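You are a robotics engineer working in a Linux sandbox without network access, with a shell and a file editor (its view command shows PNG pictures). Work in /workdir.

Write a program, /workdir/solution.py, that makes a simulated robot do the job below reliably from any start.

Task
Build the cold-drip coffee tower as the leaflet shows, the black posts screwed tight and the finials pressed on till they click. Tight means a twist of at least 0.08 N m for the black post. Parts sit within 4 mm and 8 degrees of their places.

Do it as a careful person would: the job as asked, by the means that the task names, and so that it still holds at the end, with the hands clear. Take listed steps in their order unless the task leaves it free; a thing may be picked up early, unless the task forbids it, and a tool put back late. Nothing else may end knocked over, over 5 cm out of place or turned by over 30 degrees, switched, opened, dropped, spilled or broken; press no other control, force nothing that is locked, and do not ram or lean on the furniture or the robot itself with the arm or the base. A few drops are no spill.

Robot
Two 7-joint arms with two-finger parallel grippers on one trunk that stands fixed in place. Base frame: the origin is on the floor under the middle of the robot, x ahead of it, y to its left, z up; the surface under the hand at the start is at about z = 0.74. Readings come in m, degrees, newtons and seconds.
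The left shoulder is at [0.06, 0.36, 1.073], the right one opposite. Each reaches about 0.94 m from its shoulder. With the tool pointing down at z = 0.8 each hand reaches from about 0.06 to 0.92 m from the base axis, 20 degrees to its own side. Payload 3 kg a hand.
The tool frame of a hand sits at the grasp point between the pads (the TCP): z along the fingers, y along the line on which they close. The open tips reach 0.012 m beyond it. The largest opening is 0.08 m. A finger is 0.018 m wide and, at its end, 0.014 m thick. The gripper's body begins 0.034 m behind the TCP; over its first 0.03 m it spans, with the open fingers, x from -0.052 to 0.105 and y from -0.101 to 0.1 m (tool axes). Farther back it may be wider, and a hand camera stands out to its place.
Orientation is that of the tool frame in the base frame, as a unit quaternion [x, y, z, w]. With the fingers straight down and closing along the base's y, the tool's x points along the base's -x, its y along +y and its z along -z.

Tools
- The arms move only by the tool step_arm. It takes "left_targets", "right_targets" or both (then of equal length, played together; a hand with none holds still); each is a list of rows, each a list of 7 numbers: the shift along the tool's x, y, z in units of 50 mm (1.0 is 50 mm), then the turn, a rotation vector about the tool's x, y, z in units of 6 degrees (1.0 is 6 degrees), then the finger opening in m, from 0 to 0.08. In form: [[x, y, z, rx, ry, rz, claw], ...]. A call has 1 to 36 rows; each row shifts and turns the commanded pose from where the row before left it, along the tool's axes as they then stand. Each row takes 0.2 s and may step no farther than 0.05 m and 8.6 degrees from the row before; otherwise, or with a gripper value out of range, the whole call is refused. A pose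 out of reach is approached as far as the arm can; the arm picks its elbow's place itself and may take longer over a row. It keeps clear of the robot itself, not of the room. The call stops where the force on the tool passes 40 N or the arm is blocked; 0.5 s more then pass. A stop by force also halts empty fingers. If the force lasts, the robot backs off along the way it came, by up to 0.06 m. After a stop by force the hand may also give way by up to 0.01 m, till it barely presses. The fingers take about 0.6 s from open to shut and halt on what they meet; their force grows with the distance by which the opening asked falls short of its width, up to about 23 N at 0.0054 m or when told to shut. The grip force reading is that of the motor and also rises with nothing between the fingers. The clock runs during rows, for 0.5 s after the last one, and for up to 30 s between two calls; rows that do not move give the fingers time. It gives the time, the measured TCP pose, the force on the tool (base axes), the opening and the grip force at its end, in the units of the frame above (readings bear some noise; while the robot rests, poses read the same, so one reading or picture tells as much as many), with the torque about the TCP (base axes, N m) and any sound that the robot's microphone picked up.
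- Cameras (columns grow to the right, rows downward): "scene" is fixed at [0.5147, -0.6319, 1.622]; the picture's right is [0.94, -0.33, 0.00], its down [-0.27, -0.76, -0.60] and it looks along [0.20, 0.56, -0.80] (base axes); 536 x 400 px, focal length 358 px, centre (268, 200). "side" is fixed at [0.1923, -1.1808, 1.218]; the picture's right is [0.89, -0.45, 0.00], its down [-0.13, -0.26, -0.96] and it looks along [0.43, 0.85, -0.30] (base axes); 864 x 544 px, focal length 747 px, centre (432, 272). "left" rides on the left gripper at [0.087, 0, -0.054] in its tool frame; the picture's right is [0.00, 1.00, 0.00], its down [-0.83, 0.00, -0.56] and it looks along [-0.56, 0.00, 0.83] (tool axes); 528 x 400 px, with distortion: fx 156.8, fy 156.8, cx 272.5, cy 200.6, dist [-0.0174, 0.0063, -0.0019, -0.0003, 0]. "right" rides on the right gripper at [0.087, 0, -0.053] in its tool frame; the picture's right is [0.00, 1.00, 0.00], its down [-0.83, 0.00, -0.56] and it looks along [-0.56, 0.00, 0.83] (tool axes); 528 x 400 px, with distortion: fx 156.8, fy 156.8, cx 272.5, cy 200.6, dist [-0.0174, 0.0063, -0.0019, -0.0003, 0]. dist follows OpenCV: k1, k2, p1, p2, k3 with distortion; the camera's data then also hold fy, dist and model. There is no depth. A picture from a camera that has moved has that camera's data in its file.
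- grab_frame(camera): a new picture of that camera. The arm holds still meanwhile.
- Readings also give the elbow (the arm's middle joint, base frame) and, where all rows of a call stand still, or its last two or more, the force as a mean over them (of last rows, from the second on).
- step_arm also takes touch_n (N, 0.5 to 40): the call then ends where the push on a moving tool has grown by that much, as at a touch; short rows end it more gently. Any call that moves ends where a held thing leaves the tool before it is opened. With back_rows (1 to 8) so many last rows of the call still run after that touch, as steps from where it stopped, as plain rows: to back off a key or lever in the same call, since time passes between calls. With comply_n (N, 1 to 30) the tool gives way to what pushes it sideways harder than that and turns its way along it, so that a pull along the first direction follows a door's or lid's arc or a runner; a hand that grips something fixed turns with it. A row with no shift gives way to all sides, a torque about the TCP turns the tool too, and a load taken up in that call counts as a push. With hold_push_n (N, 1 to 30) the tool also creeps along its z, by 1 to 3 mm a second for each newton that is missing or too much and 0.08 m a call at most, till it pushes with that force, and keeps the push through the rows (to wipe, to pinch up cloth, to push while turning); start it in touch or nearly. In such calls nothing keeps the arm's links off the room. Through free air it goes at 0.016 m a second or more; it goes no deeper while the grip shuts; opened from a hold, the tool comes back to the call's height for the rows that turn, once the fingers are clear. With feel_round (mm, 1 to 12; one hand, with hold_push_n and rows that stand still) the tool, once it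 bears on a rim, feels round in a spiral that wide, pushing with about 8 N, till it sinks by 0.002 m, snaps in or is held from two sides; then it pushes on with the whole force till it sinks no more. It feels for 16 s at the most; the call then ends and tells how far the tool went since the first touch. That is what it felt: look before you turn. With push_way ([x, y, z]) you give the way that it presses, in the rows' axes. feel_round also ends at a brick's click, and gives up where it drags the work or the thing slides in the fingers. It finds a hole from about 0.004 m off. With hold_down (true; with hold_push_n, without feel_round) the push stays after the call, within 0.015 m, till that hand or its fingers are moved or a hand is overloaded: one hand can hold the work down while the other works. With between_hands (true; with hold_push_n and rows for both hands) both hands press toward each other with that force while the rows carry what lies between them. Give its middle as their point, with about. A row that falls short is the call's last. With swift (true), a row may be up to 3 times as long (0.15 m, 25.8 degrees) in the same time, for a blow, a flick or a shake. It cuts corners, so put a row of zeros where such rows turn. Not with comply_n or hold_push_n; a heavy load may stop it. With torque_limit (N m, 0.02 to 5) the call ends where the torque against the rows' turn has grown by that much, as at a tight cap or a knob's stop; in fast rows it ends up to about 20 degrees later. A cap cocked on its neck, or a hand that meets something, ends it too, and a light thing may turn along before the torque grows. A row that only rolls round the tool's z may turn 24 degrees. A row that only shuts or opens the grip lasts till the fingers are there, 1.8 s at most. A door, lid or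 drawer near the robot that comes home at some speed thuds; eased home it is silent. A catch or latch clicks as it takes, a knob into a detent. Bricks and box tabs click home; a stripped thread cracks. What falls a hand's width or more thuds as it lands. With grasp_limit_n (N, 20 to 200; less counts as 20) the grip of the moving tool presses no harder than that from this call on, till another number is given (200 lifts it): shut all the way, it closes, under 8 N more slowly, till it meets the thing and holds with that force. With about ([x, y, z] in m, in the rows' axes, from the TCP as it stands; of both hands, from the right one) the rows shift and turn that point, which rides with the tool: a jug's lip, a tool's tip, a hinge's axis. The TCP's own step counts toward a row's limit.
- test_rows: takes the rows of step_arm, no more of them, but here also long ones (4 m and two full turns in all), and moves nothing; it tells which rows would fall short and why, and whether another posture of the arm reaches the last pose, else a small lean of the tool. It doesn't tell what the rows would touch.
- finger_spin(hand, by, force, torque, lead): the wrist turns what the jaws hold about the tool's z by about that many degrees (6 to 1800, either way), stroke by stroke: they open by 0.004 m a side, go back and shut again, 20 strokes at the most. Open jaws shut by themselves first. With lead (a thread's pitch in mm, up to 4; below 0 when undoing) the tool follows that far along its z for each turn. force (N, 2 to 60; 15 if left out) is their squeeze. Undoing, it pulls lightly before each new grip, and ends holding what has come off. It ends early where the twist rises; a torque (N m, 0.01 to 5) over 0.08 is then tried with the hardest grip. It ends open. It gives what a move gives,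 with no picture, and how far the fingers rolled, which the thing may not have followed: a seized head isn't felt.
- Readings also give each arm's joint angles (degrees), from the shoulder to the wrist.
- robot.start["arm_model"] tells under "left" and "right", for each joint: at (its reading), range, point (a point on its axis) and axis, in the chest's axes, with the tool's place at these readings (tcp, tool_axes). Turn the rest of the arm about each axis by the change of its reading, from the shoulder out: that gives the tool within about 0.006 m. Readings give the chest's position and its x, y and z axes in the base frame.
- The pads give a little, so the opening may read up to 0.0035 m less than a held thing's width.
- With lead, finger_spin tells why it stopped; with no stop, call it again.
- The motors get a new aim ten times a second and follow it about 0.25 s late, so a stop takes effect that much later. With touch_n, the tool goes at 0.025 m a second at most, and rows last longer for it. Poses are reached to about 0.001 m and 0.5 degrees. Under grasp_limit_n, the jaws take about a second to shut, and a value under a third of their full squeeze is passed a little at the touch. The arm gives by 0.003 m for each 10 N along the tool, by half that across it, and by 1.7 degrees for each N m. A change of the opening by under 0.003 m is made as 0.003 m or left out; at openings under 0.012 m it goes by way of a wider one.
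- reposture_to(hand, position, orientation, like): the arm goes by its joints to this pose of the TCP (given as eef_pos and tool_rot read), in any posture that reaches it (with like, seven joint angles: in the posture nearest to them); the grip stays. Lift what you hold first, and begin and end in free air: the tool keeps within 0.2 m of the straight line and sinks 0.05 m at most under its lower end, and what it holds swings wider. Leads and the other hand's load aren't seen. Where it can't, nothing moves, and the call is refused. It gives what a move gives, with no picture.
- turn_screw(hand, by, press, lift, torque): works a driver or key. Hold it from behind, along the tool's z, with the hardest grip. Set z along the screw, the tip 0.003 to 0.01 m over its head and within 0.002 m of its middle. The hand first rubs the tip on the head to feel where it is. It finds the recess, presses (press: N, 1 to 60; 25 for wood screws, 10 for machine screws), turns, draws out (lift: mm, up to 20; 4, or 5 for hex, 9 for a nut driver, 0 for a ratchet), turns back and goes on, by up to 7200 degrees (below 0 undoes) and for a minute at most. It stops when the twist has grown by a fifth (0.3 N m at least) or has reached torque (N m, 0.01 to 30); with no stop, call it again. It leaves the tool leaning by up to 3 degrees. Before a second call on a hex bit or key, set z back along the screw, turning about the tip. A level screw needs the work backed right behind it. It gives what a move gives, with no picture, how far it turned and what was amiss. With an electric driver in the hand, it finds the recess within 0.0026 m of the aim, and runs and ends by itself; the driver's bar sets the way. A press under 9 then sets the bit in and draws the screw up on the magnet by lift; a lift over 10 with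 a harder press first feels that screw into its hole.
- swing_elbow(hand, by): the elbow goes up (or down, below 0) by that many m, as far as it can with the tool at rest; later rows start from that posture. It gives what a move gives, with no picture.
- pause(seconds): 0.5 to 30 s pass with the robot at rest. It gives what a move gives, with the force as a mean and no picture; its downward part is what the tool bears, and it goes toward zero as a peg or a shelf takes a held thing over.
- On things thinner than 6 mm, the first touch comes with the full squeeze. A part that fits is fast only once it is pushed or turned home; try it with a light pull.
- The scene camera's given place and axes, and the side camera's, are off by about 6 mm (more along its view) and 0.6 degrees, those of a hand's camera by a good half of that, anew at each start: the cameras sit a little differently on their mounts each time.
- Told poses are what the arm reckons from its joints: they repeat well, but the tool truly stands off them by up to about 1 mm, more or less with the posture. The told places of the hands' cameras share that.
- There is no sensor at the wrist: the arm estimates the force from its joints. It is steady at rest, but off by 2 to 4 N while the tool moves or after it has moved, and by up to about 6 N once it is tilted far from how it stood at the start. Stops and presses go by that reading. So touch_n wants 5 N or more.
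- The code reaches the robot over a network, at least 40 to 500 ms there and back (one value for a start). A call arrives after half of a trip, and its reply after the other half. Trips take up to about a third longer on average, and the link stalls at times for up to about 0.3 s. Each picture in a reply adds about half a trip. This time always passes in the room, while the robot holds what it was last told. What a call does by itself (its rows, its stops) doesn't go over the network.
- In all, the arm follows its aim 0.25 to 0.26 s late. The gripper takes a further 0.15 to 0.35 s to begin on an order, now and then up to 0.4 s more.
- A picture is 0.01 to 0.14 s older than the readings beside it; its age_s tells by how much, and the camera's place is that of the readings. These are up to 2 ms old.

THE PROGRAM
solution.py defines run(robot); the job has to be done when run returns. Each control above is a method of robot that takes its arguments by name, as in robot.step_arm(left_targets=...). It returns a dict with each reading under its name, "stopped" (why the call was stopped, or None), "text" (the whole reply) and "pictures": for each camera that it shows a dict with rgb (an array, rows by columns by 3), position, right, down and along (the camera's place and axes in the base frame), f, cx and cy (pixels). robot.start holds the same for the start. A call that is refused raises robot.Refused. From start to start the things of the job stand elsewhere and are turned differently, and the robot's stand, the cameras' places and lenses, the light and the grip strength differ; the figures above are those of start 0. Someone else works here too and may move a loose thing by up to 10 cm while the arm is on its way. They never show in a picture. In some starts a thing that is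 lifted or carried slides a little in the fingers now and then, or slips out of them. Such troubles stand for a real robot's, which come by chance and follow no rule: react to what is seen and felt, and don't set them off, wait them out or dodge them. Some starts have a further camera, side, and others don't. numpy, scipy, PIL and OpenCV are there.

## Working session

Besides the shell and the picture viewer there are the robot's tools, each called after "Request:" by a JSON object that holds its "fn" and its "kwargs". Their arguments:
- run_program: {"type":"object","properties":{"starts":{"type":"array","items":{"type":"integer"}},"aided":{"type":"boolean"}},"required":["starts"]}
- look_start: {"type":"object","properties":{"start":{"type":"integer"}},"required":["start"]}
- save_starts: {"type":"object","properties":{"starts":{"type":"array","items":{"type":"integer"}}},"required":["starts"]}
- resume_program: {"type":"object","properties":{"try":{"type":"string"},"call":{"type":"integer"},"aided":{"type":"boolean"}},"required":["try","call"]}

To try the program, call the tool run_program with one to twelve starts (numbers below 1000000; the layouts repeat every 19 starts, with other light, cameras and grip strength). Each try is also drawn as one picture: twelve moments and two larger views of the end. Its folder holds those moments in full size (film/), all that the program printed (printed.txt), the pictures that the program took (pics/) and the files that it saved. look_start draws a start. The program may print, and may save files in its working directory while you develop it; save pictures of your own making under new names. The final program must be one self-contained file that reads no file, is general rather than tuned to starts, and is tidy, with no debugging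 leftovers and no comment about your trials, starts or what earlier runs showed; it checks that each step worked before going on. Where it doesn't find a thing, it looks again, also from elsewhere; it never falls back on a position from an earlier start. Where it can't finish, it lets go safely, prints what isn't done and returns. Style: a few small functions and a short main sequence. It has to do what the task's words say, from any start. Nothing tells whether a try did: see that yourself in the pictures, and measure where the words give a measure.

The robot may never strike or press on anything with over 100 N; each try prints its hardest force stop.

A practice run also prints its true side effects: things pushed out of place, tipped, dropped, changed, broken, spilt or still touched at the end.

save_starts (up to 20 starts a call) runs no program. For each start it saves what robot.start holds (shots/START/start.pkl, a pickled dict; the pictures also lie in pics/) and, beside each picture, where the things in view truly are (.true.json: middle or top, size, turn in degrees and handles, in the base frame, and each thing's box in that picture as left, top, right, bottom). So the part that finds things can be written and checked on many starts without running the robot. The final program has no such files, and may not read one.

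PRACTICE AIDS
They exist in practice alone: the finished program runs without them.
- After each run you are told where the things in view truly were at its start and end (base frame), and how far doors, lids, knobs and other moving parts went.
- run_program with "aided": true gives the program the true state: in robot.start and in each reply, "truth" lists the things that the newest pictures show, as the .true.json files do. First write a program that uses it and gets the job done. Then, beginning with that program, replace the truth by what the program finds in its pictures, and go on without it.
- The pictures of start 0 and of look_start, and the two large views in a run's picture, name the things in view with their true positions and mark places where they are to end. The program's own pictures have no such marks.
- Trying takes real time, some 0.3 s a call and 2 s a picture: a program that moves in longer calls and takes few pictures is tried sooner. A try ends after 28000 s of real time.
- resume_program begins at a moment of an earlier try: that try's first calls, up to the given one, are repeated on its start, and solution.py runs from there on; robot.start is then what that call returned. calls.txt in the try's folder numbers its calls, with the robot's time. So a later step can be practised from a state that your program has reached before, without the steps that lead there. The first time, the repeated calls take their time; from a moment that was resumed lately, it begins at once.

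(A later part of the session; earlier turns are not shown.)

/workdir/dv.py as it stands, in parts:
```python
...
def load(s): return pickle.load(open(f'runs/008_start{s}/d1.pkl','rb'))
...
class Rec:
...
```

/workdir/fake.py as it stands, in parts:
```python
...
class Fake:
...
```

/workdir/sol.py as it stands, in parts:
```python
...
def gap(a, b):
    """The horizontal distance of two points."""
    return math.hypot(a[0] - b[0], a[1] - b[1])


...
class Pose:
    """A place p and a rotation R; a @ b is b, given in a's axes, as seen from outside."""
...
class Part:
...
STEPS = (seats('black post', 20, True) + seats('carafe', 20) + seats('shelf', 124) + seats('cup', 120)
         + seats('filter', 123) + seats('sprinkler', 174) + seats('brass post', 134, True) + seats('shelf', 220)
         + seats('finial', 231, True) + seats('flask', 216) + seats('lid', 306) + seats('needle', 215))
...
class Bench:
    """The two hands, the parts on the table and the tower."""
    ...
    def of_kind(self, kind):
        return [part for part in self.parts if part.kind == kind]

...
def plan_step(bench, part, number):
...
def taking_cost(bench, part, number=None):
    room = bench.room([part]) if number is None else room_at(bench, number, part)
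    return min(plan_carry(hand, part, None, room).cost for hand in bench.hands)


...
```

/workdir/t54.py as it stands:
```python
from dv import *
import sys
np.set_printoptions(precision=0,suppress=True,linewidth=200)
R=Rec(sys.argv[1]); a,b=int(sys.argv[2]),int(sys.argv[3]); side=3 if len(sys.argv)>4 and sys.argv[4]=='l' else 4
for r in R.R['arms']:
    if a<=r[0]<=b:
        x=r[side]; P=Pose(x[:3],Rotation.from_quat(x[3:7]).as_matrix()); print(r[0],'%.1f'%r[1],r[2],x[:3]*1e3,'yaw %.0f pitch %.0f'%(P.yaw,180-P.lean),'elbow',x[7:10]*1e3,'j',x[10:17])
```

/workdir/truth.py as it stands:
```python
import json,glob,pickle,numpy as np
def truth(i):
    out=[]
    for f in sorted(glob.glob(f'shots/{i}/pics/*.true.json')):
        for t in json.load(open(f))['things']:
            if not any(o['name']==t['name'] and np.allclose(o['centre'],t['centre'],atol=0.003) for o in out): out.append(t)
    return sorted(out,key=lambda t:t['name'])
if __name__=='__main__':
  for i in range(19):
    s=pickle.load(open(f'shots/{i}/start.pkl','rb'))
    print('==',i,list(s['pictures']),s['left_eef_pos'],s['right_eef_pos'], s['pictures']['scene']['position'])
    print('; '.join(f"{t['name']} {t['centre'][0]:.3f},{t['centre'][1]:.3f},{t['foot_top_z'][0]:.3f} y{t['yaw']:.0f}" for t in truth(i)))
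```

Request:
{"fn": "run_program", "kwargs": {"starts": [164,165,166,167,168,169,170,171,172,173,174,175], "aided": true}}

```text
start 164: the program ran to its end; ended at 978 s after 351 calls; force stops 0; side effects: none; picture: runs/018_start164/film.png
truly, at the start (base frame, m): tower base middle [0.667, 0.052, 0.756], turned -84.0 degrees; three-armed shelf middle [0.457, 0.243, 0.745], turned 70.0 degrees; three-armed shelf middle [0.686, 0.246, 0.745], turned -72.0 degrees; brass post middle [0.49, 0.399, 0.805], turned -73.0 degrees; brass post middle [0.547, 0.416, 0.805], turned -73.0 degrees; brass post middle [0.605, 0.433, 0.805], turned -73.0 degrees; small carafe middle [0.733, -0.116, 0.784], turned -41.0 degrees; grounds cup middle [0.704, -0.242, 0.77], turned -178.0 degrees; ceramic filter middle [0.61, -0.29, 0.765], turned 142.0 degrees; sprinkler plate middle [0.434, -0.15, 0.747], turned 80.0 degrees; water flask middle [0.579, -0.379, 0.788], turned -6.0 degrees; flask lid middle [0.519, -0.136, 0.748], turned 2.0 degrees; drip needle middle [0.602, -0.142, 0.813], turned -87.0 degrees; black post middle [0.475, 0.448, 0.816], turned -73.0 degrees; brass finial middle [0.492, -0.282, 0.75], turned -112.0 degrees; black post middle [0.532, 0.466, 0.816], turned -73.0 degrees
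truly, at the end (base frame, m): tower base middle [0.666, 0.052, 0.756], turned -86.0 degrees; three-armed shelf middle [0.659, 0.038, 0.965], turned 153.0 degrees; three-armed shelf middle [0.683, 0.053, 0.869], turned -86.0 degrees; brass post middle [0.73, 0.056, 0.927], turned -120.0 degrees; brass post middle [0.631, 0.105, 0.927], turned -120.0 degrees; brass post middle [0.637, -0.005, 0.927], turned 20.0 degrees; small carafe middle [0.666, 0.053, 0.804], turned -68.0 degrees; grounds cup middle [0.666, 0.053, 0.89], turned -155.0 degrees; sprinkler plate middle [0.666, 0.054, 0.922], turned 83.0 degrees; water flask middle [0.667, 0.053, 1.004], turned 27.0 degrees; flask lid middle [0.666, 0.053, 1.054], turned 35.0 degrees; drip needle middle [0.667, 0.052, 1.017], turned 26.0 degrees; black post middle [0.73, 0.056, 0.824], turned -78.0 degrees; brass finial middle [0.637, -0.005, 0.981], turned -58.0 degrees; black post middle [0.631, 0.106, 0.824], turned -149.0 degrees; brass finial middle [0.631, 0.105, 0.981], turned -134.0 degrees

start 165: the program ran to its end; ended at 956 s after 358 calls; force stops 0; side effects: none; picture: runs/018_start165/film.png
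truly, at the start (base frame, m): tower base middle [0.68, 0.002, 0.756], turned -100.0 degrees; three-armed shelf middle [0.442, 0.109, 0.745], turned 74.0 degrees; three-armed shelf middle [0.739, 0.222, 0.745], turned 131.0 degrees; brass post middle [0.516, 0.407, 0.805], turned -108.0 degrees; brass post middle [0.573, 0.388, 0.805], turned -108.0 degrees; brass post middle [0.63, 0.369, 0.805], turned -108.0 degrees; small carafe middle [0.67, -0.17, 0.784], turned -101.0 degrees; grounds cup middle [0.5, -0.412, 0.77], turned -77.0 degrees; ceramic filter middle [0.509, -0.073, 0.765], turned -45.0 degrees; sprinkler plate middle [0.81, -0.315, 0.747], turned -179.0 degrees; water flask middle [0.518, -0.299, 0.788], turned 163.0 degrees; flask lid middle [0.715, -0.36, 0.748], turned 86.0 degrees; drip needle middle [0.519, -0.184, 0.813], turned -71.0 degrees; black post middle [0.533, 0.456, 0.816], turned -108.0 degrees; brass finial middle [0.604, 0.169, 0.75], turned 20.0 degrees; black post middle [0.59, 0.437, 0.816], turned -108.0 degrees
truly, at the end (base frame, m): tower base middle [0.678, 0.002, 0.756], turned -101.0 degrees; three-armed shelf middle [0.668, -0.01, 0.869], turned 139.0 degrees; three-armed shelf middle [0.668, -0.01, 0.965], turned 140.0 degrees; brass post middle [0.657, 0.063, 0.927], turned -119.0 degrees; brass post middle [0.637, -0.047, 0.927], turned -129.0 degrees; brass post middle [0.741, -0.009, 0.927], turned -118.0 degrees; small carafe middle [0.68, 0.002, 0.804], turned -92.0 degrees; grounds cup middle [0.679, 0.002, 0.89], turned 12.0 degrees; ceramic filter middle [0.678, 0.002, 0.888], turned -66.0 degrees; sprinkler plate middle [0.679, 0.003, 0.922], turned -149.0 degrees; water flask middle [0.678, 0.002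, 1.004], turned 142.0 degrees; flask lid middle [0.678, 0.002, 1.054], turned 99.0 degrees; drip needle middle [0.678, 0.002, 1.017], turned -61.0 degrees; black post middle [0.741, -0.01, 0.824], turned 151.0 degrees; brass finial middle [0.657, 0.063, 0.981], turned -12.0 degrees; black post middle [0.637, -0.046, 0.824], turned -89.0 degrees

start 166: the program ran to its end; ended at 1043 s after 367 calls; force stops 0; side effects: none; picture: runs/018_start166/film.png
truly, at the start (base frame, m): tower base middle [0.656, -0.09, 0.756], turned 102.0 degrees; three-armed shelf middle [0.431, 0.003, 0.745], turned -161.0 degrees; three-armed shelf middle [0.639, 0.116, 0.745], turned -14.0 degrees; brass post middle [0.621, 0.304, 0.805], turned -102.0 degrees; brass post middle [0.679, 0.292, 0.805], turned -102.0 degrees; brass post middle [0.738, 0.279, 0.805], turned -102.0 degrees; small carafe middle [0.433, -0.329, 0.784], turned -7.0 degrees; grounds cup middle [0.716, -0.278, 0.77], turned -76.0 degrees; ceramic filter middle [0.664, -0.484, 0.765], turned 178.0 degrees; sprinkler plate middle [0.435, -0.177, 0.747], turned 75.0 degrees; water flask middle [0.771, -0.484, 0.788], turned 65.0 degrees; flask lid middle [0.548, -0.459, 0.748], turned 163.0 degrees; drip needle middle [0.597, -0.366, 0.813], turned -87.0 degrees; black post middle [0.632, 0.355, 0.816], turned -102.0 degrees; brass finial middle [0.538, -0.289, 0.75], turned 52.0 degrees; black post middle [0.691, 0.343, 0.816], turned -102.0 degrees
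truly, at the end (base frame, m): tower base middle [0.64, -0.084, 0.756], turned 90.0 degrees; three-armed shelf middle [0.648, -0.098, 0.869], turned -150.0 degrees; three-armed shelf middle [0.648, -0.07, 0.965], turned -30.0 degrees; brass post middle [0.672, -0.029, 0.927], turned -122.0 degrees; brass post middle [0.576, -0.084, 0.927], turned -112.0 degrees; brass post middle [0.672, -0.14, 0.927], turned -162.0 degrees; small carafe middle [0.64, -0.084, 0.804], turned 53.0 degrees; grounds cup middle [0.64, -0.083, 0.89], turned -46.0 degrees; ceramic filter middle [0.64, -0.083, 0.888], turned -142.0 degrees; sprinkler plate middle [0.64, -0.084, 0.922], turned 75.0 degrees; water flask middle [0.64, -0.084, 1.004], turned 94.0 degrees; flask lid middle [0.64, -0.085, 1.054], turned 163.0 degrees; drip needle middle [0.639, -0.085, 1.017], turned -58.0 degrees; black post middle [0.671, -0.14, 0.824], turned 111.0 degrees; brass finial middle [0.576, -0.084, 0.981], turned 101.0 degrees; black post middle [0.576, -0.084, 0.824], turned -59.0 degrees

start 167: the program ran to its end; ended at 1022 s after 370 calls; force stops 0; side effects: none; picture: runs/018_start167/film.png
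truly, at the start (base frame, m): tower base middle [0.602, -0.107, 0.756], turned 3.0 degrees; three-armed shelf middle [0.525, 0.094, 0.745], turned 35.0 degrees; three-armed shelf middle [0.722, 0.097, 0.745], turned 136.0 degrees; brass post middle [0.626, 0.277, 0.805], turned -78.0 degrees; brass post middle [0.685, 0.289, 0.805], turned -78.0 degrees; brass post middle [0.743, 0.301, 0.805], turned -78.0 degrees; small carafe middle [0.712, -0.374, 0.784], turned -116.0 degrees; grounds cup middle [0.525, -0.436, 0.77], turned 123.0 degrees; ceramic filter middle [0.436, -0.381, 0.765], turned 142.0 degrees; sprinkler plate middle [0.784, -0.17, 0.747], turned 21.0 degrees; water flask middle [0.65, -0.554, 0.788], turned 113.0 degrees; flask lid middle [0.452, -0.153, 0.748], turned -19.0 degrees; drip needle middle [0.561, -0.308, 0.813], turned -52.0 degrees; black post middle [0.615, 0.327, 0.816], turned -78.0 degrees; brass finial middle [0.474, -0.215, 0.75], turned 98.0 degrees; black post middle [0.674, 0.34, 0.816], turned -78.0 degrees
truly, at the end (base frame, m): tower base middle [0.6, -0.106, 0.756], turned 2.0 degrees; three-armed shelf middle [0.6, -0.089, 0.869], turned 2.0 degrees; three-armed shelf middle [0.586, -0.114, 0.965], turned 122.0 degrees; brass post middle [0.598, -0.042, 0.927], turned -126.0 degrees; brass post middle [0.546, -0.14, 0.927], turned -146.0 degrees; brass post middle [0.657, -0.135, 0.927], turned -106.0 degrees; small carafe middle [0.6, -0.106, 0.804], turned -144.0 degrees; grounds cup middle [0.6, -0.105, 0.89], turned 155.0 degrees; ceramic filter middle [0.599, -0.106, 0.888], turned 169.0 degrees; sprinkler plate middle [0.599, -0.105, 0.922], turned 37.0 degrees; water flask middle [0.6, -0.105, 1.004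], turned 156.0 degrees; flask lid middle [0.6, -0.105, 1.054], turned -23.0 degrees; drip needle middle [0.6, -0.105, 1.017], turned -39.0 degrees; black post middle [0.598, -0.042, 0.824], turned -80.0 degrees; brass finial middle [0.546, -0.14, 0.981], turned 40.0 degrees; black post middle [0.546, -0.139, 0.824], turned -111.0 degrees

start 168: the program ran to its end; ended at 1021 s after 370 calls; force stops 0; side effects: none; picture: runs/018_start168/film.png
truly, at the start (base frame, m): tower base middle [0.692, -0.029, 0.756], turned -86.0 degrees; three-armed shelf middle [0.539, 0.266, 0.745], turned -85.0 degrees; three-armed shelf middle [0.732, 0.147, 0.745], turned 171.0 degrees; brass post middle [0.696, 0.317, 0.805], turned -107.0 degrees; brass post middle [0.753, 0.299, 0.805], turned -107.0 degrees; brass post middle [0.81, 0.281, 0.805], turned -107.0 degrees; small carafe middle [0.647, -0.181, 0.784], turned -92.0 degrees; grounds cup middle [0.712, -0.374, 0.77], turned -5.0 degrees; ceramic filter middle [0.853, -0.15, 0.765], turned -137.0 degrees; sprinkler plate middle [0.51, -0.444, 0.747], turned 66.0 degrees; water flask middle [0.53, -0.144, 0.788], turned -120.0 degrees; flask lid middle [0.717, -0.488, 0.748], turned 74.0 degrees; drip needle middle [0.68, -0.28, 0.813], turned -84.0 degrees; black post middle [0.711, 0.367, 0.816], turned -107.0 degrees; brass finial middle [0.535, 0.026, 0.75], turned -46.0 degrees; black post middle [0.768, 0.349, 0.816], turned -107.0 degrees
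truly, at the end (base frame, m): tower base middle [0.69, -0.029, 0.756], turned -86.0 degrees; three-armed shelf middle [0.684, -0.043, 0.869], turned 154.0 degrees; three-armed shelf middle [0.684, -0.043, 0.965], turned 154.0 degrees; brass post middle [0.754, -0.024, 0.927], turned -113.0 degrees; brass post middle [0.654, 0.024, 0.927], turned -114.0 degrees; brass post middle [0.663, -0.086, 0.927], turned 147.0 degrees; small carafe middle [0.691, -0.028, 0.804], turned -147.0 degrees; grounds cup middle [0.691, -0.028, 0.89], turned 49.0 degrees; ceramic filter middle [0.692, -0.026, 0.888], turned 37.0 degrees; sprinkler plate middle [0.69, -0.028, 0.922], turned 100.0 degrees; water flask middle [0.69, -0.028, 1.004], turned -115.0 degrees; flask lid middle [0.691, -0.027, 1.054], turned 108.0 degrees; drip needle middle [0.69, -0.027, 1.017], turned -70.0 degrees; black post middle [0.663, -0.087, 0.824], turned 47.0 degrees; brass finial middle [0.754, -0.024, 0.981], turned -41.0 degrees; black post middle [0.654, 0.024, 0.824], turned -73.0 degrees

start 169: the program ran to its end; ended at 1153 s after 374 calls; force stops 0; side effects: none; picture: runs/018_start169/film.png
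truly, at the start (base frame, m): tower base middle [0.644, -0.121, 0.756], turned -171.0 degrees; three-armed shelf middle [0.503, 0.112, 0.745], turned 88.0 degrees; three-armed shelf middle [0.726, 0.108, 0.745], turned -180.0 degrees; brass post middle [0.548, 0.32, 0.805], turned -128.0 degrees; brass post middle [0.595, 0.283, 0.805], turned -128.0 degrees; brass post middle [0.643, 0.246, 0.805], turned -128.0 degrees; small carafe middle [0.73, -0.298, 0.784], turned 87.0 degrees; grounds cup middle [0.692, -0.425, 0.77], turned -56.0 degrees; ceramic filter middle [0.574, -0.31, 0.765], turned -42.0 degrees; sprinkler plate middle [0.488, -0.522, 0.747], turned 37.0 degrees; water flask middle [0.733, -0.529, 0.788], turned -24.0 degrees; flask lid middle [0.617, -0.53, 0.748], turned -4.0 degrees; drip needle middle [0.578, -0.409, 0.813], turned -67.0 degrees; black post middle [0.58, 0.361, 0.816], turned -128.0 degrees; brass finial middle [0.437, -0.289, 0.75], turned 11.0 degrees; black post middle [0.628, 0.324, 0.816], turned -128.0 degrees
truly, at the end (base frame, m): tower base middle [0.621, -0.103, 0.756], turned 178.0 degrees; three-armed shelf middle [0.608, -0.094, 0.869], turned 58.0 degrees; three-armed shelf middle [0.621, -0.119, 0.965], turned 178.0 degrees; brass post middle [0.678, -0.073, 0.927], turned -121.0 degrees; brass post middle [0.567, -0.069, 0.927], turned -133.0 degrees; brass post middle [0.619, -0.167, 0.927], turned 148.0 degrees; small carafe middle [0.622, -0.103, 0.804], turned 105.0 degrees; grounds cup middle [0.623, -0.103, 0.89], turned 12.0 degrees; ceramic filter middle [0.622, -0.103, 0.888], turned -65.0 degrees; sprinkler plate middle [0.622, -0.103, 0.922], turned 78.0 degrees; water flask middle [0.622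, -0.102, 1.004], turned 14.0 degrees; flask lid middle [0.621, -0.102, 1.054], turned 43.0 degrees; drip needle middle [0.621, -0.103, 1.017], turned -30.0 degrees; black post middle [0.619, -0.167, 0.824], turned 50.0 degrees; brass finial middle [0.619, -0.167, 0.981], turned 19.0 degrees; black post middle [0.567, -0.069, 0.824], turned -174.0 degrees

start 170: the program ran to its end; ended at 1287 s after 438 calls; force stops 0; side effects: dt high0 on the floor; picture: runs/018_start170/film.png
truly, at the start (base frame, m): tower base middle [0.808, -0.124, 0.756], turned -82.0 degrees; three-armed shelf middle [0.553, 0.315, 0.745], turned 18.0 degrees; three-armed shelf middle [0.637, 0.074, 0.745], turned 155.0 degrees; brass post middle [0.69, 0.266, 0.805], turned -98.0 degrees; brass post middle [0.749, 0.258, 0.805], turned -98.0 degrees; brass post middle [0.809, 0.25, 0.805], turned -98.0 degrees; small carafe middle [0.888, -0.406, 0.784], turned 11.0 degrees; grounds cup middle [0.593, -0.302, 0.77], turned 105.0 degrees; ceramic filter middle [0.55, -0.21, 0.765], turned -128.0 degrees; sprinkler plate middle [0.766, -0.465, 0.747], turned -172.0 degrees; water flask middle [0.556, -0.409, 0.788], turned -144.0 degrees; flask lid middle [0.66, -0.439, 0.748], turned -90.0 degrees; drip needle middle [0.779, -0.307, 0.813], turned -51.0 degrees; black post middle [0.697, 0.317, 0.816], turned -98.0 degrees; brass finial middle [0.637, -0.152, 0.75], turned -8.0 degrees; black post middle [0.756, 0.309, 0.816], turned -98.0 degrees
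truly, at the end (base frame, m): tower base middle [0.695, 0.009, 0.756], turned -85.0 degrees; three-armed shelf middle [0.686, 0.023, 0.869], turned 35.0 degrees; three-armed shelf middle [0.577, 0.152, 0.745], turned 155.0 degrees; brass post middle [0.134, -0.725, 0.008], turned -109.0 degrees; brass post middle [0.659, 0.062, 0.927], turned -113.0 degrees; brass post middle [0.759, 0.015, 0.927], turned -73.0 degrees; small carafe middle [0.695, 0.01, 0.804], turned -129.0 degrees; grounds cup middle [0.696, 0.01, 0.89], turned 101.0 degrees; ceramic filter middle [0.695, 0.009, 0.888], turned -113.0 degrees; sprinkler plate middle [0.696, 0.009, 0.922], turned -130.0 degrees; water flask middle [0.556, -0.409, 0.788], turned -144.0 degrees; flask lid middle [0.66, -0.439, 0.748], turned -90.0 degrees; drip needle middle [0.779, -0.307, 0.813], turned -51.0 degrees; black post middle [0.668, -0.048, 0.824], turned -119.0 degrees; brass finial middle [0.637, -0.152, 0.75], turned -8.0 degrees; black post middle [0.659, 0.062, 0.824], turned -74.0 degrees

start 171: the program ran to its end; ended at 963 s after 354 calls; force stops 0; side effects: none; picture: runs/018_start171/film.png
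truly, at the start (base frame, m): tower base middle [0.745, -0.04, 0.756], turned -86.0 degrees; three-armed shelf middle [0.561, 0.147, 0.745], turned 175.0 degrees; three-armed shelf middle [0.799, 0.153, 0.745], turned 72.0 degrees; brass post middle [0.681, 0.35, 0.805], turned -118.0 degrees; brass post middle [0.734, 0.322, 0.805], turned -118.0 degrees; brass post middle [0.787, 0.294, 0.805], turned -118.0 degrees; small carafe middle [0.579, -0.055, 0.784], turned -22.0 degrees; grounds cup middle [0.854, -0.19, 0.77], turned 39.0 degrees; ceramic filter middle [0.691, -0.198, 0.765], turned 110.0 degrees; sprinkler plate middle [0.534, -0.217, 0.747], turned -167.0 degrees; water flask middle [0.787, -0.446, 0.788], turned 136.0 degrees; flask lid middle [0.565, -0.401, 0.748], turned -80.0 degrees; drip needle middle [0.718, -0.328, 0.813], turned -82.0 degrees; black post middle [0.706, 0.396, 0.816], turned -118.0 degrees; brass finial middle [0.783, -0.221, 0.75], turned 131.0 degrees; black post middle [0.758, 0.368, 0.816], turned -118.0 degrees
truly, at the end (base frame, m): tower base middle [0.697, 0.021, 0.756], turned -85.0 degrees; three-armed shelf middle [0.691, 0.007, 0.965], turned 155.0 degrees; three-armed shelf middle [0.688, 0.035, 0.869], turned 35.0 degrees; brass post middle [0.761, 0.027, 0.927], turned -113.0 degrees; brass post middle [0.66, 0.073, 0.927], turned -114.0 degrees; brass post middle [0.67, -0.037, 0.927], turned -64.0 degrees; small carafe middle [0.697, 0.022, 0.804], turned -47.0 degrees; grounds cup middle [0.698, 0.022, 0.89], turned -117.0 degrees; ceramic filter middle [0.698, 0.022, 0.888], turned 136.0 degrees; sprinkler plate middle [0.698, 0.022, 0.922], turned -152.0 degrees; water flask middle [0.698, 0.022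, 1.004], turned -179.0 degrees; flask lid middle [0.698, 0.021, 1.054], turned -42.0 degrees; drip needle middle [0.698, 0.021, 1.017], turned 83.0 degrees; black post middle [0.67, -0.037, 0.824], turned -164.0 degrees; brass finial middle [0.66, 0.073, 0.981], turned 157.0 degrees; black post middle [0.66, 0.073, 0.824], turned -157.0 degrees

start 172: the program ran to its end; ended at 1492 s after 532 calls; force stops 0; side effects: none; picture: runs/018_start172/film.png
truly, at the start (base frame, m): tower base middle [0.759, -0.125, 0.756], turned 29.0 degrees; three-armed shelf middle [0.644, 0.113, 0.745], turned 74.0 degrees; three-armed shelf middle [0.828, 0.079, 0.745], turned 86.0 degrees; brass post middle [0.766, 0.256, 0.805], turned -99.0 degrees; brass post middle [0.825, 0.247, 0.805], turned -99.0 degrees; brass post middle [0.884, 0.237, 0.805], turned -99.0 degrees; small carafe middle [0.579, -0.077, 0.784], turned 75.0 degrees; grounds cup middle [0.674, -0.458, 0.77], turned -27.0 degrees; ceramic filter middle [0.553, -0.285, 0.765], turned -123.0 degrees; sprinkler plate middle [0.892, -0.487, 0.747], turned -96.0 degrees; water flask middle [0.843, -0.312, 0.788], turned 149.0 degrees; flask lid middle [0.564, -0.389, 0.748], turned 28.0 degrees; drip needle middle [0.695, -0.342, 0.813], turned -84.0 degrees; black post middle [0.773, 0.307, 0.816], turned -99.0 degrees; brass finial middle [0.733, -0.278, 0.75], turned -83.0 degrees; black post middle [0.833, 0.298, 0.816], turned -99.0 degrees
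truly, at the end (base frame, m): tower base middle [0.659, -0.059, 0.756], turned 50.0 degrees; three-armed shelf middle [0.647, -0.048, 0.869], turned 50.0 degrees; three-armed shelf middle [0.656, -0.075, 0.965], turned 170.0 degrees; brass post middle [0.719, -0.037, 0.927], turned -119.0 degrees; brass post middle [0.61, -0.018, 0.927], turned -119.0 degrees; brass post middle [0.648, -0.122, 0.927], turned -69.0 degrees; small carafe middle [0.659, -0.059, 0.804], turned 65.0 degrees; grounds cup middle [0.66, -0.059, 0.89], turned 152.0 degrees; ceramic filter middle [0.659, -0.059, 0.888], turned 142.0 degrees; sprinkler plate middle [0.66, -0.059, 0.922], turned 124.0 degrees; water flask middle [0.659, -0.058, 1.004], turned 180.0 degrees; flask lid middle [0.66, -0.058, 1.054], turned 59.0 degrees; drip needle middle [0.66, -0.058, 1.017], turned -48.0 degrees; black post middle [0.61, -0.018, 0.824], turned -78.0 degrees; brass finial middle [0.61, -0.018, 0.981], turned -63.0 degrees; black post middle [0.719, -0.037, 0.824], turned -72.0 degrees

start 173: the program ran to its end; ended at 1037 s after 383 calls; force stops 0; side effects: none; picture: runs/018_start173/film.png
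truly, at the start (base frame, m): tower base middle [0.681, -0.029, 0.756], turned 7.0 degrees; three-armed shelf middle [0.622, 0.247, 0.745], turned 5.0 degrees; three-armed shelf middle [0.854, 0.199, 0.745], turned -155.0 degrees; brass post middle [0.597, 0.356, 0.805], turned -69.0 degrees; brass post middle [0.653, 0.377, 0.805], turned -69.0 degrees; brass post middle [0.709, 0.399, 0.805], turned -69.0 degrees; small carafe middle [0.877, -0.121, 0.784], turned -141.0 degrees; grounds cup middle [0.887, -0.398, 0.77], turned 128.0 degrees; ceramic filter middle [0.581, 0.129, 0.765], turned -19.0 degrees; sprinkler plate middle [0.718, -0.196, 0.747], turned 131.0 degrees; water flask middle [0.598, -0.393, 0.788], turned -179.0 degrees; flask lid middle [0.889, -0.286, 0.748], turned -73.0 degrees; drip needle middle [0.757, -0.297, 0.813], turned -122.0 degrees; black post middle [0.579, 0.405, 0.816], turned -69.0 degrees; brass finial middle [0.656, -0.282, 0.75], turned -140.0 degrees; black post middle [0.635, 0.426, 0.816], turned -69.0 degrees
truly, at the end (base frame, m): tower base middle [0.672, -0.029, 0.756], turned 3.0 degrees; three-armed shelf middle [0.672, -0.013, 0.965], turned 2.0 degrees; three-armed shelf middle [0.659, -0.037, 0.869], turned 123.0 degrees; brass post middle [0.67, 0.035, 0.927], turned -116.0 degrees; brass post middle [0.618, -0.064, 0.927], turned -149.0 degrees; brass post middle [0.729, -0.059, 0.927], turned -47.0 degrees; small carafe middle [0.673, -0.029, 0.804], turned 32.0 degrees; grounds cup middle [0.673, -0.029, 0.89], turned 21.0 degrees; ceramic filter middle [0.673, -0.029, 0.888], turned -66.0 degrees; sprinkler plate middle [0.673, -0.03, 0.922], turned 104.0 degrees; water flask middle [0.673, -0.029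, 1.004], turned -147.0 degrees; flask lid middle [0.673, -0.029, 1.054], turned 179.0 degrees; drip needle middle [0.672, -0.029, 1.017], turned -100.0 degrees; black post middle [0.669, 0.035, 0.824], turned -75.0 degrees; brass finial middle [0.67, 0.035, 0.981], turned -128.0 degrees; black post middle [0.618, -0.064, 0.824], turned -115.0 degrees

start 174: the program ran to its end; ended at 366 s after 79 calls; force stops 0; side effects: none; picture: runs/018_start174/film.png
truly, at the start (base frame, m): tower base middle [0.717, 0.055, 0.756], turned 170.0 degrees; three-armed shelf middle [0.523, 0.068, 0.745], turned 96.0 degrees; three-armed shelf middle [0.59, 0.255, 0.745], turned -107.0 degrees; brass post middle [0.665, 0.386, 0.805], turned -64.0 degrees; brass post middle [0.719, 0.413, 0.805], turned -64.0 degrees; brass post middle [0.773, 0.439, 0.805], turned -64.0 degrees; small carafe middle [0.823, -0.281, 0.784], turned -131.0 degrees; grounds cup middle [0.511, -0.344, 0.77], turned 122.0 degrees; ceramic filter middle [0.516, -0.176, 0.765], turned -87.0 degrees; sprinkler plate middle [0.738, -0.123, 0.747], turned -168.0 degrees; water flask middle [0.769, -0.426, 0.788], turned 147.0 degrees; flask lid middle [0.633, -0.353, 0.748], turned 120.0 degrees; drip needle middle [0.66, -0.233, 0.813], turned -86.0 degrees; black post middle [0.642, 0.433, 0.816], turned -64.0 degrees; brass finial middle [0.547, -0.272, 0.75], turned -154.0 degrees; black post middle [0.696, 0.459, 0.816], turned -64.0 degrees
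truly, at the end (base frame, m): tower base middle [0.717, 0.056, 0.756], turned 170.0 degrees; three-armed shelf middle [0.523, 0.068, 0.745], turned 96.0 degrees; three-armed shelf middle [0.59, 0.255, 0.745], turned -107.0 degrees; brass post middle [0.665, 0.386, 0.805], turned -64.0 degrees; brass post middle [0.719, 0.412, 0.805], turned -64.0 degrees; brass post middle [0.773, 0.439, 0.805], turned -64.0 degrees; small carafe middle [0.823, -0.281, 0.784], turned -131.0 degrees; grounds cup middle [0.511, -0.344, 0.77], turned 122.0 degrees; ceramic filter middle [0.516, -0.176, 0.765], turned -87.0 degrees; sprinkler plate middle [0.738, -0.123, 0.747], turned -168.0 degrees; water flask middle [0.769, -0.426, 0.788], turned 147.0 degrees; flask lid middle [0.633, -0.353, 0.748], turned 120.0 degrees; drip needle middle [0.66, -0.233, 0.813], turned -86.0 degrees; black post middle [0.778, 0.078, 0.824], turned -145.0 degrees; brass finial middle [0.547, -0.272, 0.75], turned -154.0 degrees; black post middle [0.691, 0.453, 0.816], turned -62.0 degrees

start 175: the program ran to its end; ended at 1060 s after 382 calls; force stops 0; side effects: none; picture: runs/018_start175/film.png
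truly, at the start (base frame, m): tower base middle [0.729, -0.042, 0.756], turned -102.0 degrees; three-armed shelf middle [0.522, -0.007, 0.745], turned -164.0 degrees; three-armed shelf middle [0.739, 0.161, 0.745], turned 65.0 degrees; brass post middle [0.566, 0.305, 0.805], turned -62.0 degrees; brass post middle [0.619, 0.334, 0.805], turned -62.0 degrees; brass post middle [0.672, 0.362, 0.805], turned -62.0 degrees; small carafe middle [0.799, -0.205, 0.784], turned -167.0 degrees; grounds cup middle [0.804, -0.371, 0.77], turned -47.0 degrees; ceramic filter middle [0.504, -0.159, 0.765], turned 90.0 degrees; sprinkler plate middle [0.467, -0.415, 0.747], turned 35.0 degrees; water flask middle [0.603, -0.2, 0.788], turned 94.0 degrees; flask lid middle [0.623, -0.398, 0.748], turned 95.0 degrees; drip needle middle [0.667, -0.308, 0.813], turned -79.0 degrees; black post middle [0.542, 0.351, 0.816], turned -62.0 degrees; brass finial middle [0.495, -0.276, 0.75], turned -97.0 degrees; black post middle [0.595, 0.379, 0.816], turned -62.0 degrees
truly, at the end (base frame, m): tower base middle [0.7, 0.003, 0.756], turned -89.0 degrees; three-armed shelf middle [0.692, -0.011, 0.965], turned 151.0 degrees; three-armed shelf middle [0.692, 0.017, 0.869], turned 31.0 degrees; brass post middle [0.764, 0.004, 0.927], turned -122.0 degrees; brass post middle [0.667, 0.058, 0.927], turned -122.0 degrees; brass post middle [0.669, -0.053, 0.927], turned 29.0 degrees; small carafe middle [0.7, 0.003, 0.804], turned -176.0 degrees; grounds cup middle [0.701, 0.004, 0.89], turned -16.0 degrees; ceramic filter middle [0.701, 0.004, 0.888], turned 121.0 degrees; sprinkler plate middle [0.7, 0.004, 0.922], turned 75.0 degrees; water flask middle [0.701, 0.004, 1.004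], turned 135.0 degrees; flask lid middle [0.7, 0.004, 1.054], turned 75.0 degrees; drip needle middle [0.701, 0.004, 1.017], turned 61.0 degrees; black post middle [0.764, 0.004, 0.824], turned -79.0 degrees; brass finial middle [0.765, 0.004, 0.981], turned 21.0 degrees; black post middle [0.667, 0.058, 0.824], turned -82.0 degrees
```

```bash
cd /workdir; python sm.py 018 | cut -c1-900; echo; tail -32 runs/018_start174/log.txt | cut -c1-260
```

```text
018_start164 19 | SURVEY sprinkler [4.6 3.8] | down cup 11.8 | down cup 11.6 | tower base p58 s0.54 mv[1.3 1.3 -0. ] e[1.  1.2 -0. ] | take flask p66 s0.52 mv[-0.3 -0.3 0. ] e[0.4 0.5 0. ] | held lid p70 s0.44 mv[-0.  0.2 0.5] e[-1.5 0.4 0.7] | check needle p74 s0.53 mv[0.1 -0. -0. ] e[-1.1 1.7 -0. ] | !! peak MB 458
018_start165 19 | down cup 10.9 | take lid p68 s0.15 mv[15.3 6.9 0. ] eNone | !! Trying again: the lid is not where it was. | !! peak MB 455
018_start166 19 | take filter p41 s0.51 mv[0.2 -0.2 0. ] e[-0.4 -0.2 0. ] | take sprinkler p43 s0.54 mv[-1.2 -0.9 0. ] e[-0.3 -0.3 0. ] | take shelf p55 s0.16 mv[12.8 13.1 0. ][0.  0. -2.1] eNone | !! Trying again: the shelf is not where it was. | tower base p65 s0.54 mv[-1.5 -0.9 0. ] e[-0.9 -0.4 0. ] | !! peak MB 466
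018_start167 19 | !! Trying again: the black post has slipped in the fingers. | down cup 11.0 | held filter p46 s0.68 mv[0.6 -0.6 -8.6] e[0.3 -0.1 0.1] | held sprinkler p48 s0.82 mv[0.3 -0.1 -3.7] e[0.4 0.9 0.6] | !! peak MB 452
018_start168 19 | take shelf p32 s0.13 mv[-4.1 11.2 0. ] eNone | !! Trying again: the shelf is not where it was. | down shelf 21.6 | take cup p42 s0.59 mv[-2.2 -0.5 0. ] e[-2.9 0.7 0. ] | tower base p65 s0.54 mv[-0.3 -0.3 0. ] e[0.1 -0.4 -0. ] | check needle p81 s0.44 mv[-0.3 0.5 0.1] e[-0.9 -0.1 0.1] | !! peak MB 429
018_start169 19 | !! Trying again: the shelf has slipped in the fingers. | tower base p65 s0.48 mv[-0.7 0.5 0. ] e[0.4 0.6 -0. ] | held lid p77 s0.67 mv[0.4 -0.3 -5.9] e[-0.1 0.4 -0. ] | check needle p81 s0.53 mv[-0.3 -0.1 0.1] e[-0.1 0.6 0.1] | !! peak MB 456
018_start170 19 | !! Trying again: the shelf has slipped in the fingers. | !! Trying again: the sprinkler has slipped in the fingers. | !! Trying again: the brass post has slipped in the fingers. | !! Trying again: the brass post has slipped in the fingers. | found brass post p98 s0.37 mv[2.3 3.6 -3.3][0.4 -2.1 0. ] eNone | found brass post p106 s0.30 mv[16.8 89.7 -12.1][-151.5  -0.2  -1.5] eNone | !! Stopped: the brass post is not to be found. Not done: brass post, shelf, finial, finial, f | !! peak MB 436
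018_start171 19 | take sprinkler p43 s0.47 mv[-0.4 -0.4 0. ] e[1.1 -0.3 0. ] | held lid p71 s0.47 mv[0. 0.1 0.1] e[-1. -1.2 0.7] | down lid 2.2 | !! peak MB 467
018_start172 19 | !! Trying again: the carafe has slipped in the fingers. | !! Trying again: the cup has slipped in the fingers. | !! Trying again: the cup has slipped in the fingers. | !! Trying again: the cup has to be looked at anew. | down cup 12.2 | down cup 11.7 | take filter p70 s0.13 mv[6.9 17.4 0. ] eNone | !! Trying again: the filter is not where it was. | !! Trying again: the needle has slipped in the fingers. | take needle p118 s0.53 mv[0.2 0.9 0. ] e[0.4 -0.3 0. ] | !! Trying again: the needle has slipped in the fingers. | !! peak MB 450
018_start173 19 | held shelf p38 s0.78 mv[1.3 -0.7 -1.7][0. -0.2 -4.2] e[0.4 0.4 -1.1] | !! Trying again: the brass post has slipped in the fingers. | held shelf p64 s0.77 mv[0.5 -0.6 -0.8][0. 0.1 3.6] e[0.7 0.2 -0.4] | !! peak MB 452
018_start174 19 | !! Stopped: there is no safe way to fetch the black post. Not done: black post, carafe, shelf | !! peak MB 452
018_start175 19 | take shelf p35 s0.15 mv[-2.3 -5.3 0. ] eNone | !! Trying again: the shelf is not where it was. | !! peak MB 454

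      finial [ 716.9 -292.3  740. ] 0 
      finial [539.3 -51.6 740. ] 0 
      finial [ 546.5 -272.4  740. ] 0 err [-0.5 -0.4  0. ] tilt 0
      flask [ 768.3 -426.4  740. ] 0 err [-0.7 -0.4  0. ] tilt 0
      carafe [ 822.8 -281.6  740. ] 0 err [-0.2 -0.6  0. ] tilt 0
      cup [ 511.4 -344.   740. ] 0 err [ 0.4 -0.   0. ] tilt 0
      sprinkler [ 737.1 -123.1  740. ] 0 err [-0.9 -0.1  0. ] tilt 0
      filter [ 517.5 -176.7  740. ] 0 err [ 1.5 -0.7  0. ] tilt 0
===== #42 71s plan black post cost 0.08 left take [643.6 433.3 852. ] yaw 70 pitch 0 put [777.5  76.3 860. ] yaw -10 pitch 0
#46 114s take black post pic 20 sup 0.84 moved [-1.3 -0.   0. ] [0. 0. 0.] err [0.2 0.2 0. ] tilt 0
#52 126s held black post pic 21 sup 0.93 moved [ 0.3 -0.4  0.1] [ 0.1 -0.2 -0. ] err [ 1.1 -0.4 -0.2] tilt 0
#52 126s tower base pic 21 sup 0.77 moved [0.8 0.7 0. ] [ 0.  0. -0.] err [1.1 0.3 0. ] tilt 0 yaw -0.3
   #54 130s step_arm T {}
#54 130s down black post f [-2.4 -0.3  1.5] open 15.2 height 4.2
   #55 192s finger_spin  {'fingers rolled': 1120.0, 'strokes': 7}
   #56 227s finger_spin the twist at the wrist rose to the torque asked for {'fingers rolled': 302.0, 'strokes': 4}
#60 231s tower base pic 22 sup 0.75 moved [ 1.6 -0.2  0. ] [ 0.   0.  -0.1] err [0.8 0.1 0. ] tilt 0 yaw 0.6
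#60 231s check black post pic 22 sup 0.69 moved [ 0.2  0.2 -0. ] [0. 0. 0.] err [ 0.3  0.8 -0. ] tilt 0
===== #60 231s plan black post cost 0.12 left take [750.7 485.6 852. ] yaw 90 pitch 0 put [671.   96.6 860. ] yaw -20 pitch 0
#64 243s take black post pic 23 sup 0.85 moved [-0.4  0.2  0. ] [0. 0. 0.] 
#70 256s held black post pic 24 sup 0.80 moved [0.5 0.6 0.1] [ 0.1  0.3 -0. ] 
#70 256s tower base pic 24 sup 0.74 moved [0.8 0.1 0. ] [0.  0.  0.1] err [1.6 0.2 0. ] tilt 0 yaw 0.7
   #72 259s step_arm T {}
#72 259s down black post f [-1.9  0.8  1.7] open 15.0 height 4.2
   #73 322s finger_spin  {'fingers rolled': 1120.0, 'strokes': 7}
   #74 357s finger_spin the twist at the wrist rose to the torque asked for {'fingers rolled': 312.0, 'strokes': 4}
#78 360s tower base pic 25 sup 0.75 moved [-2.5  1.   0. ] [0. 0. 0.] err [1.1 0.2 0. ] tilt 0 yaw -0.2
#78 360s check black post pic 25 sup 0.76 moved [-0.3 -0.1 -0.2] [0. 0. 0.] 
===== #78 360s plan black post cost inf None
Stopped: there is no safe way to fetch the black post. Not done: black post, carafe, shelf, cup, filter, sprinkler, brass post, brass post, brass post, shelf, finial, finial, finial, flask, lid, needle
wall 709 sim 366 calls 79
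peak MB 452
```

```bash
cd /workdir && grep -n 'brass post' runs/018_start170/log.txt | cut -c1-220 | sed -n 4,50p; grep -n -A14 "take brass post" runs/018_start170/log.txt | grep '   #' | cut -c1-260 | tail -20
```

```text
126:===== #272 906s plan brass post cost 0.22 left take [807.5 250.7 832. ] yaw -50 pitch 0 put [759.1  15.4 954. ] yaw -25 pitch 0
127:#276 916s take brass post pic 64 sup 0.91 moved [ 0.7 -1.3  0. ] [0. 0. 0.] err [-0.8 -0.7  0. ] tilt 0
128:#282 929s held brass post pic 65 sup 0.91 moved [-0.5 -1.   0.3] [-0.3  0.4 -0. ] err [-0.4 -1.4  0.3] tilt 1
130:#284 934s down brass post f [-1.8  2.1  6.2] open 15.4 height 0.5
132:#288 938s check brass post pic 66 sup 0.89 moved [-0.3  0.1 -0. ] [0. 0. 0.] err [-0.1 -0.6 -0. ] tilt 0
133:===== #288 938s plan brass post cost 0.13 left take [688. 265. 832.] yaw -10 pitch 0 put [658.8  61.2 954. ] yaw -25 pitch 0
134:#290 942s take brass post pic 67 sup 0.79 moved [1.2 0.7 0. ] [0. 0. 0.] err [-0.9 -0.3  0. ] tilt 0
136:Trying again: the brass post has slipped in the fingers.
137:#304 967s guess brass post pic 70 sup 0.83 moved [0. 0. 0.] [0. 0. 0.] miderr [-0.7 -0.2 -0.7] lean 90 true 90
138:#308 979s found brass post pic 72 sup 0.74 moved [0.1 0.7 1. ] [-0.2 -0.6 -0. ] miderr [-0.5  0.4  0.8] lean 90 true 90
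139:===== #308 979s plan brass post cost 0.08 left take [747.4 257.5 832. ] yaw -10 pitch 0 put [658.8  61.2 954. ] yaw -25 pitch 0
140:#310 984s take brass post pic 73 sup 0.91 moved [1.1 0.  0. ] [0. 0. 0.] err [-0.6 -0.5  0. ] tilt 0
141:#316 997s held brass post pic 74 sup 0.81 moved [0.4 0.7 0.1] [ 0.2 -0.1 -0. ] err [-0.1  0.4 -0.2] tilt 1
144:#318 1001s down brass post f [0.3 1.7 1.3] open 15.5 height 0.3
146:#322 1006s check brass post pic 75 sup 0.82 moved [ 0.6 -0.4 -0.2] [0. 0. 0.] err [-0.  -1.  -0.2] tilt 0
147:===== #322 1006s plan brass post cost inf None
148:===== #322 1006s aside brass post cost 0.43 left take [728.1 170.4 755.3] yaw 62 pitch 14 put [ 591.1 -142.2  755.2] yaw 30 pitch 14
149:#324 1013s take brass post pic 76 sup 0.79 moved [-0.2  0.   0. ] [-0.1 -0.   0. ] miderr [-0.6  0.3  0.2] lean 90 true 90
150:#331 1030s held brass post pic 77 sup 0.81 moved [ 0.2 -0.5  0.1] [0. 0. 0.] miderr [ 0.1 -0.5  0.8] lean 90 true 90
152:#333 1034s down brass post f [-1.9  0.7  0.8] open 15.0 height -0.0
153:===== #335 1037s plan brass post cost inf None
154:===== #335 1037s aside brass post cost 1.63 left take [ 548.1 -167.9  756.3] yaw -150 pitch 42 put [ 554.5 -200.9  810. ] yaw 10 pitch 48
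155:#337 1047s take brass post pic 78 sup 0.90 moved [-1.4 -0.4  0. ] [-0.2  0.  -0. ] miderr [-1.5  0.  -0.2] lean 90 true 90
157:Trying again: the brass post has slipped in the fingers.
159:#386 1143s guess brass post pic 96 sup 0.38 moved [0. 0. 0.] [0. 0. 0.] lean 92
160:#393 1168s found brass post pic 98 sup 0.37 moved [ 2.3  3.6 -3.3] [ 0.4 -2.1  0. ] lean 90
161:#407 1203s guess brass post pic 104 sup 0.40 moved [0. 0. 0.] [0. 0. 0.] lean 91
162:#414 1228s found brass post pic 106 sup 0.30 moved [ 16.8  89.7 -12.1] [-151.5   -0.2   -1.5] lean 90
163:Stopped: the brass post is not to be found. Not done: brass post, shelf, finial, finial, finial, flask, lid, needle
135-   #295 953s step_arm stopped in row 5 (left hand): the held thing left the tool; the commanded pose is now the measured one {}
143-   #318 1001s step_arm T {}
151-   #333 1034s step_arm T {}
156-   #342 1056s step_arm stopped in row 5 (left hand): the held thing left the tool; the commanded pose is now the measured one {}
158-   #343 1057s step_arm  {'heard': 'thud, thud'}
```

```bash
cd /workdir && cat > t57.py <<'E'
from fake import *
R=Rec(sys.argv[1]); st=R.R['states']['stuck']
parts=[Part(k,Pose(p,r)) for k,p,r in st['parts']]
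F=Fake(pickle.load(open('shots/0/start.pkl','rb'))); B=F.b=Bench(F)
B.base=parts[0]; B.parts=parts[1:]; B.edges=st['edges']; B.fixtures=st['fixtures']; B.walls=st['walls']; B.built=list(STEPS[:st['built']])
for p in parts: print(p.kind,p.pose.p*1e3,p.pose.yaw)
n=st['built']; part=B.of_kind(STEPS[n][0])[0]
print(taking_cost(B,part), plan_step(B,part,n).cost, (B.base.pose@STEPS[n][1]).p*1e3, gap((B.base.pose@STEPS[n][1]).p,B.left.shoulder))
print([ (k,len(v['parts'])) for k,v in R.R['states'].items()])
E
python t57.py 018_start174; sed -n 1,16p runs/018_start174/log.txt | cut -c1-150; python t54.py 018_start170 333 346 l; grep survey runs/018_start170/log.txt | cut -c1-60
```

```text
base [718.  56. 740.] 19.760022511738924
shelf [575. 259. 740.] 103.48017374594332
shelf [540.  70. 740.] 66.32074345236126
brass post [774. 439. 752.] 0.0
brass post [665. 386. 752.] 0.0
brass post [720. 412. 752.] 0.0
black post [ 441. -571.  752.] 0.0
needle [ 659. -233.  752.] 0.0
lid [ 633. -353.  740.] 0.0
finial [ 717. -292.  740.] 0.0
finial [539. -52. 740.] 0.0
finial [ 547. -272.  740.] 0.0
flask [ 768. -426.  740.] 0.0
carafe [ 823. -282.  740.] 0.0
cup [ 511. -344.  740.] 0.0
sprinkler [ 737. -123.  740.] 0.0
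filter [ 518. -177.  740.] 0.0
1.248596008430242e-05 inf [707.  -7. 760.] 0.7434076123593084
[('survey', 19), ((0, 42), 19), ((1, 60), 18), ((2, 78), 17), ('stuck', 17)]
#23 37s calib base pic 10 sup 0.86 moved [-6.  -3.2  0. ] [ 0.   0.  -0.4] err [ 0.3 -0.3  0. ] tilt 0 yaw -0.3
#42 71s calib shelf pic 19 sup 0.80 moved [ 5.7 -1.5 -0. ] [ 0.  0. -0.] err [ 0.9  0.  -0. ] tilt 0 yaw 0.3
#42 71s leaflet  0.6113024366366502 [876.7   4.8 740. ] 4.85768340673701
#42 71s survey  [ 392. -570.  498.] [(array([1.7, 2.8, 2.9]), array([-0.4, -0.2, -0.2]), array([0.4, 0.5, 0. ])), (array([ 1.4, -4.7,  3. ]), array([ 
      base [717.3  54.7 740. ] 20 err [ 0.3 -0.3  0. ] tilt 0 yaw -0.3
      shelf [574.8 258.9 740. ] 103 err [ 0.1 -0.8  0. ] tilt 0 yaw 0.5
      shelf [539.8  69.7 740. ] 66 err [ 0.9 -0.   0. ] tilt 0 yaw 0.3
      brass post [773.6 438.8 752. ] 0 err [ 0.6 -0.2  0. ] tilt 0
      brass post [665.  385.9 752. ] 0 err [ 0.  -0.1  0. ] tilt 0
      brass post [720.2 412.5 752. ] 0 err [ 1.2 -0.5  0. ] tilt 0
      black post [643.6 433.3 752. ] 0 err [1.6 0.3 0. ] tilt 0
      black post [750.7 485.6 752. ] 0 
      black post [ 440.6 -571.3  752. ] 0 
      needle [ 658.9 -233.3  752. ] 0 err [-1.1 -0.3  0. ] tilt 1
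      lid [ 633. -353.  740.] 0 err [0. 0. 0.] tilt 0
      finial [ 716.9 -292.3  740. ] 0 
333 1034.5 step_arm [ 591. -143.  755.] yaw 30 pitch 13 elbow [ 301.  155. 1156.] j [40. 61.  1. 70. 14. 54. 62.]
334 1035.9 step_arm [ 590. -142.  755.] yaw 30 pitch 13 elbow [ 300.  156. 1158.] j [40. 60.  1. 71. 14. 54. 62.]
335 1037.0 step_arm [ 590. -142.  791.] yaw 30 pitch 13 elbow [ 295.  160. 1180.] j [40. 56.  1. 73. 14. 56. 62.]
336 1047.3 step_arm [ 548. -168.  790.] yaw -150 pitch 42 elbow [ 234.  112. 1195.] j [ 55.  53.  -0.  83. -54.  55. -58.]
338 1049.2 step_arm [ 547. -168.  775.] yaw -150 pitch 42 elbow [ 235.  108. 1185.] j [ 55.  55.  -0.  82. -55.  54. -57.]
339 1051.0 step_arm [ 547. -169.  757.] yaw -150 pitch 42 elbow [ 237.  104. 1171.] j [ 56.  58.  -1.  80. -55.  54. -56.]
340 1052.4 step_arm [ 547. -169.  757.] yaw -150 pitch 42 elbow [ 237.  104. 1172.] j [ 55.  58.  -1.  80. -55.  54. -56.]
341 1054.6 step_arm [ 546. -169.  786.] yaw -150 pitch 42 elbow [ 234.  110. 1192.] j [ 55.  54.  -0.  82. -54.  55. -58.]
342 1056.3 step_arm [ 548. -170.  872.] yaw -144 pitch 39 elbow [ 227.  129. 1232.] j [ 54.  46.   2.  82. -47.  62. -62.]
343 1057.3 step_arm [ 548. -170.  872.] yaw -144 pitch 39 elbow [ 227.  129. 1232.] j [ 54.  46.   2.  82. -47.  62. -62.]
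344 1058.6 step_arm [ 548. -170.  872.] yaw -144 pitch 39 elbow [ 227.  129. 1232.] j [ 54.  46.   2.  82. -47.  62. -62.]
345 1059.6 step_arm [ 548. -169.  907.] yaw -144 pitch 39 elbow [ 221.  137. 1249.] j [ 53.  43.   3.  83. -46.  65. -64.]
346 1066.1 step_arm [ 678.  360. 1200.] yaw -0 pitch 0 elbow [ 199.  348. 1368.] j [ 15.  11. -17.  86.   3.  84.  -2.]
#43 83s survey  [ 488. -714.  520.] [(array([ 1.9,  0.3, -5.
```

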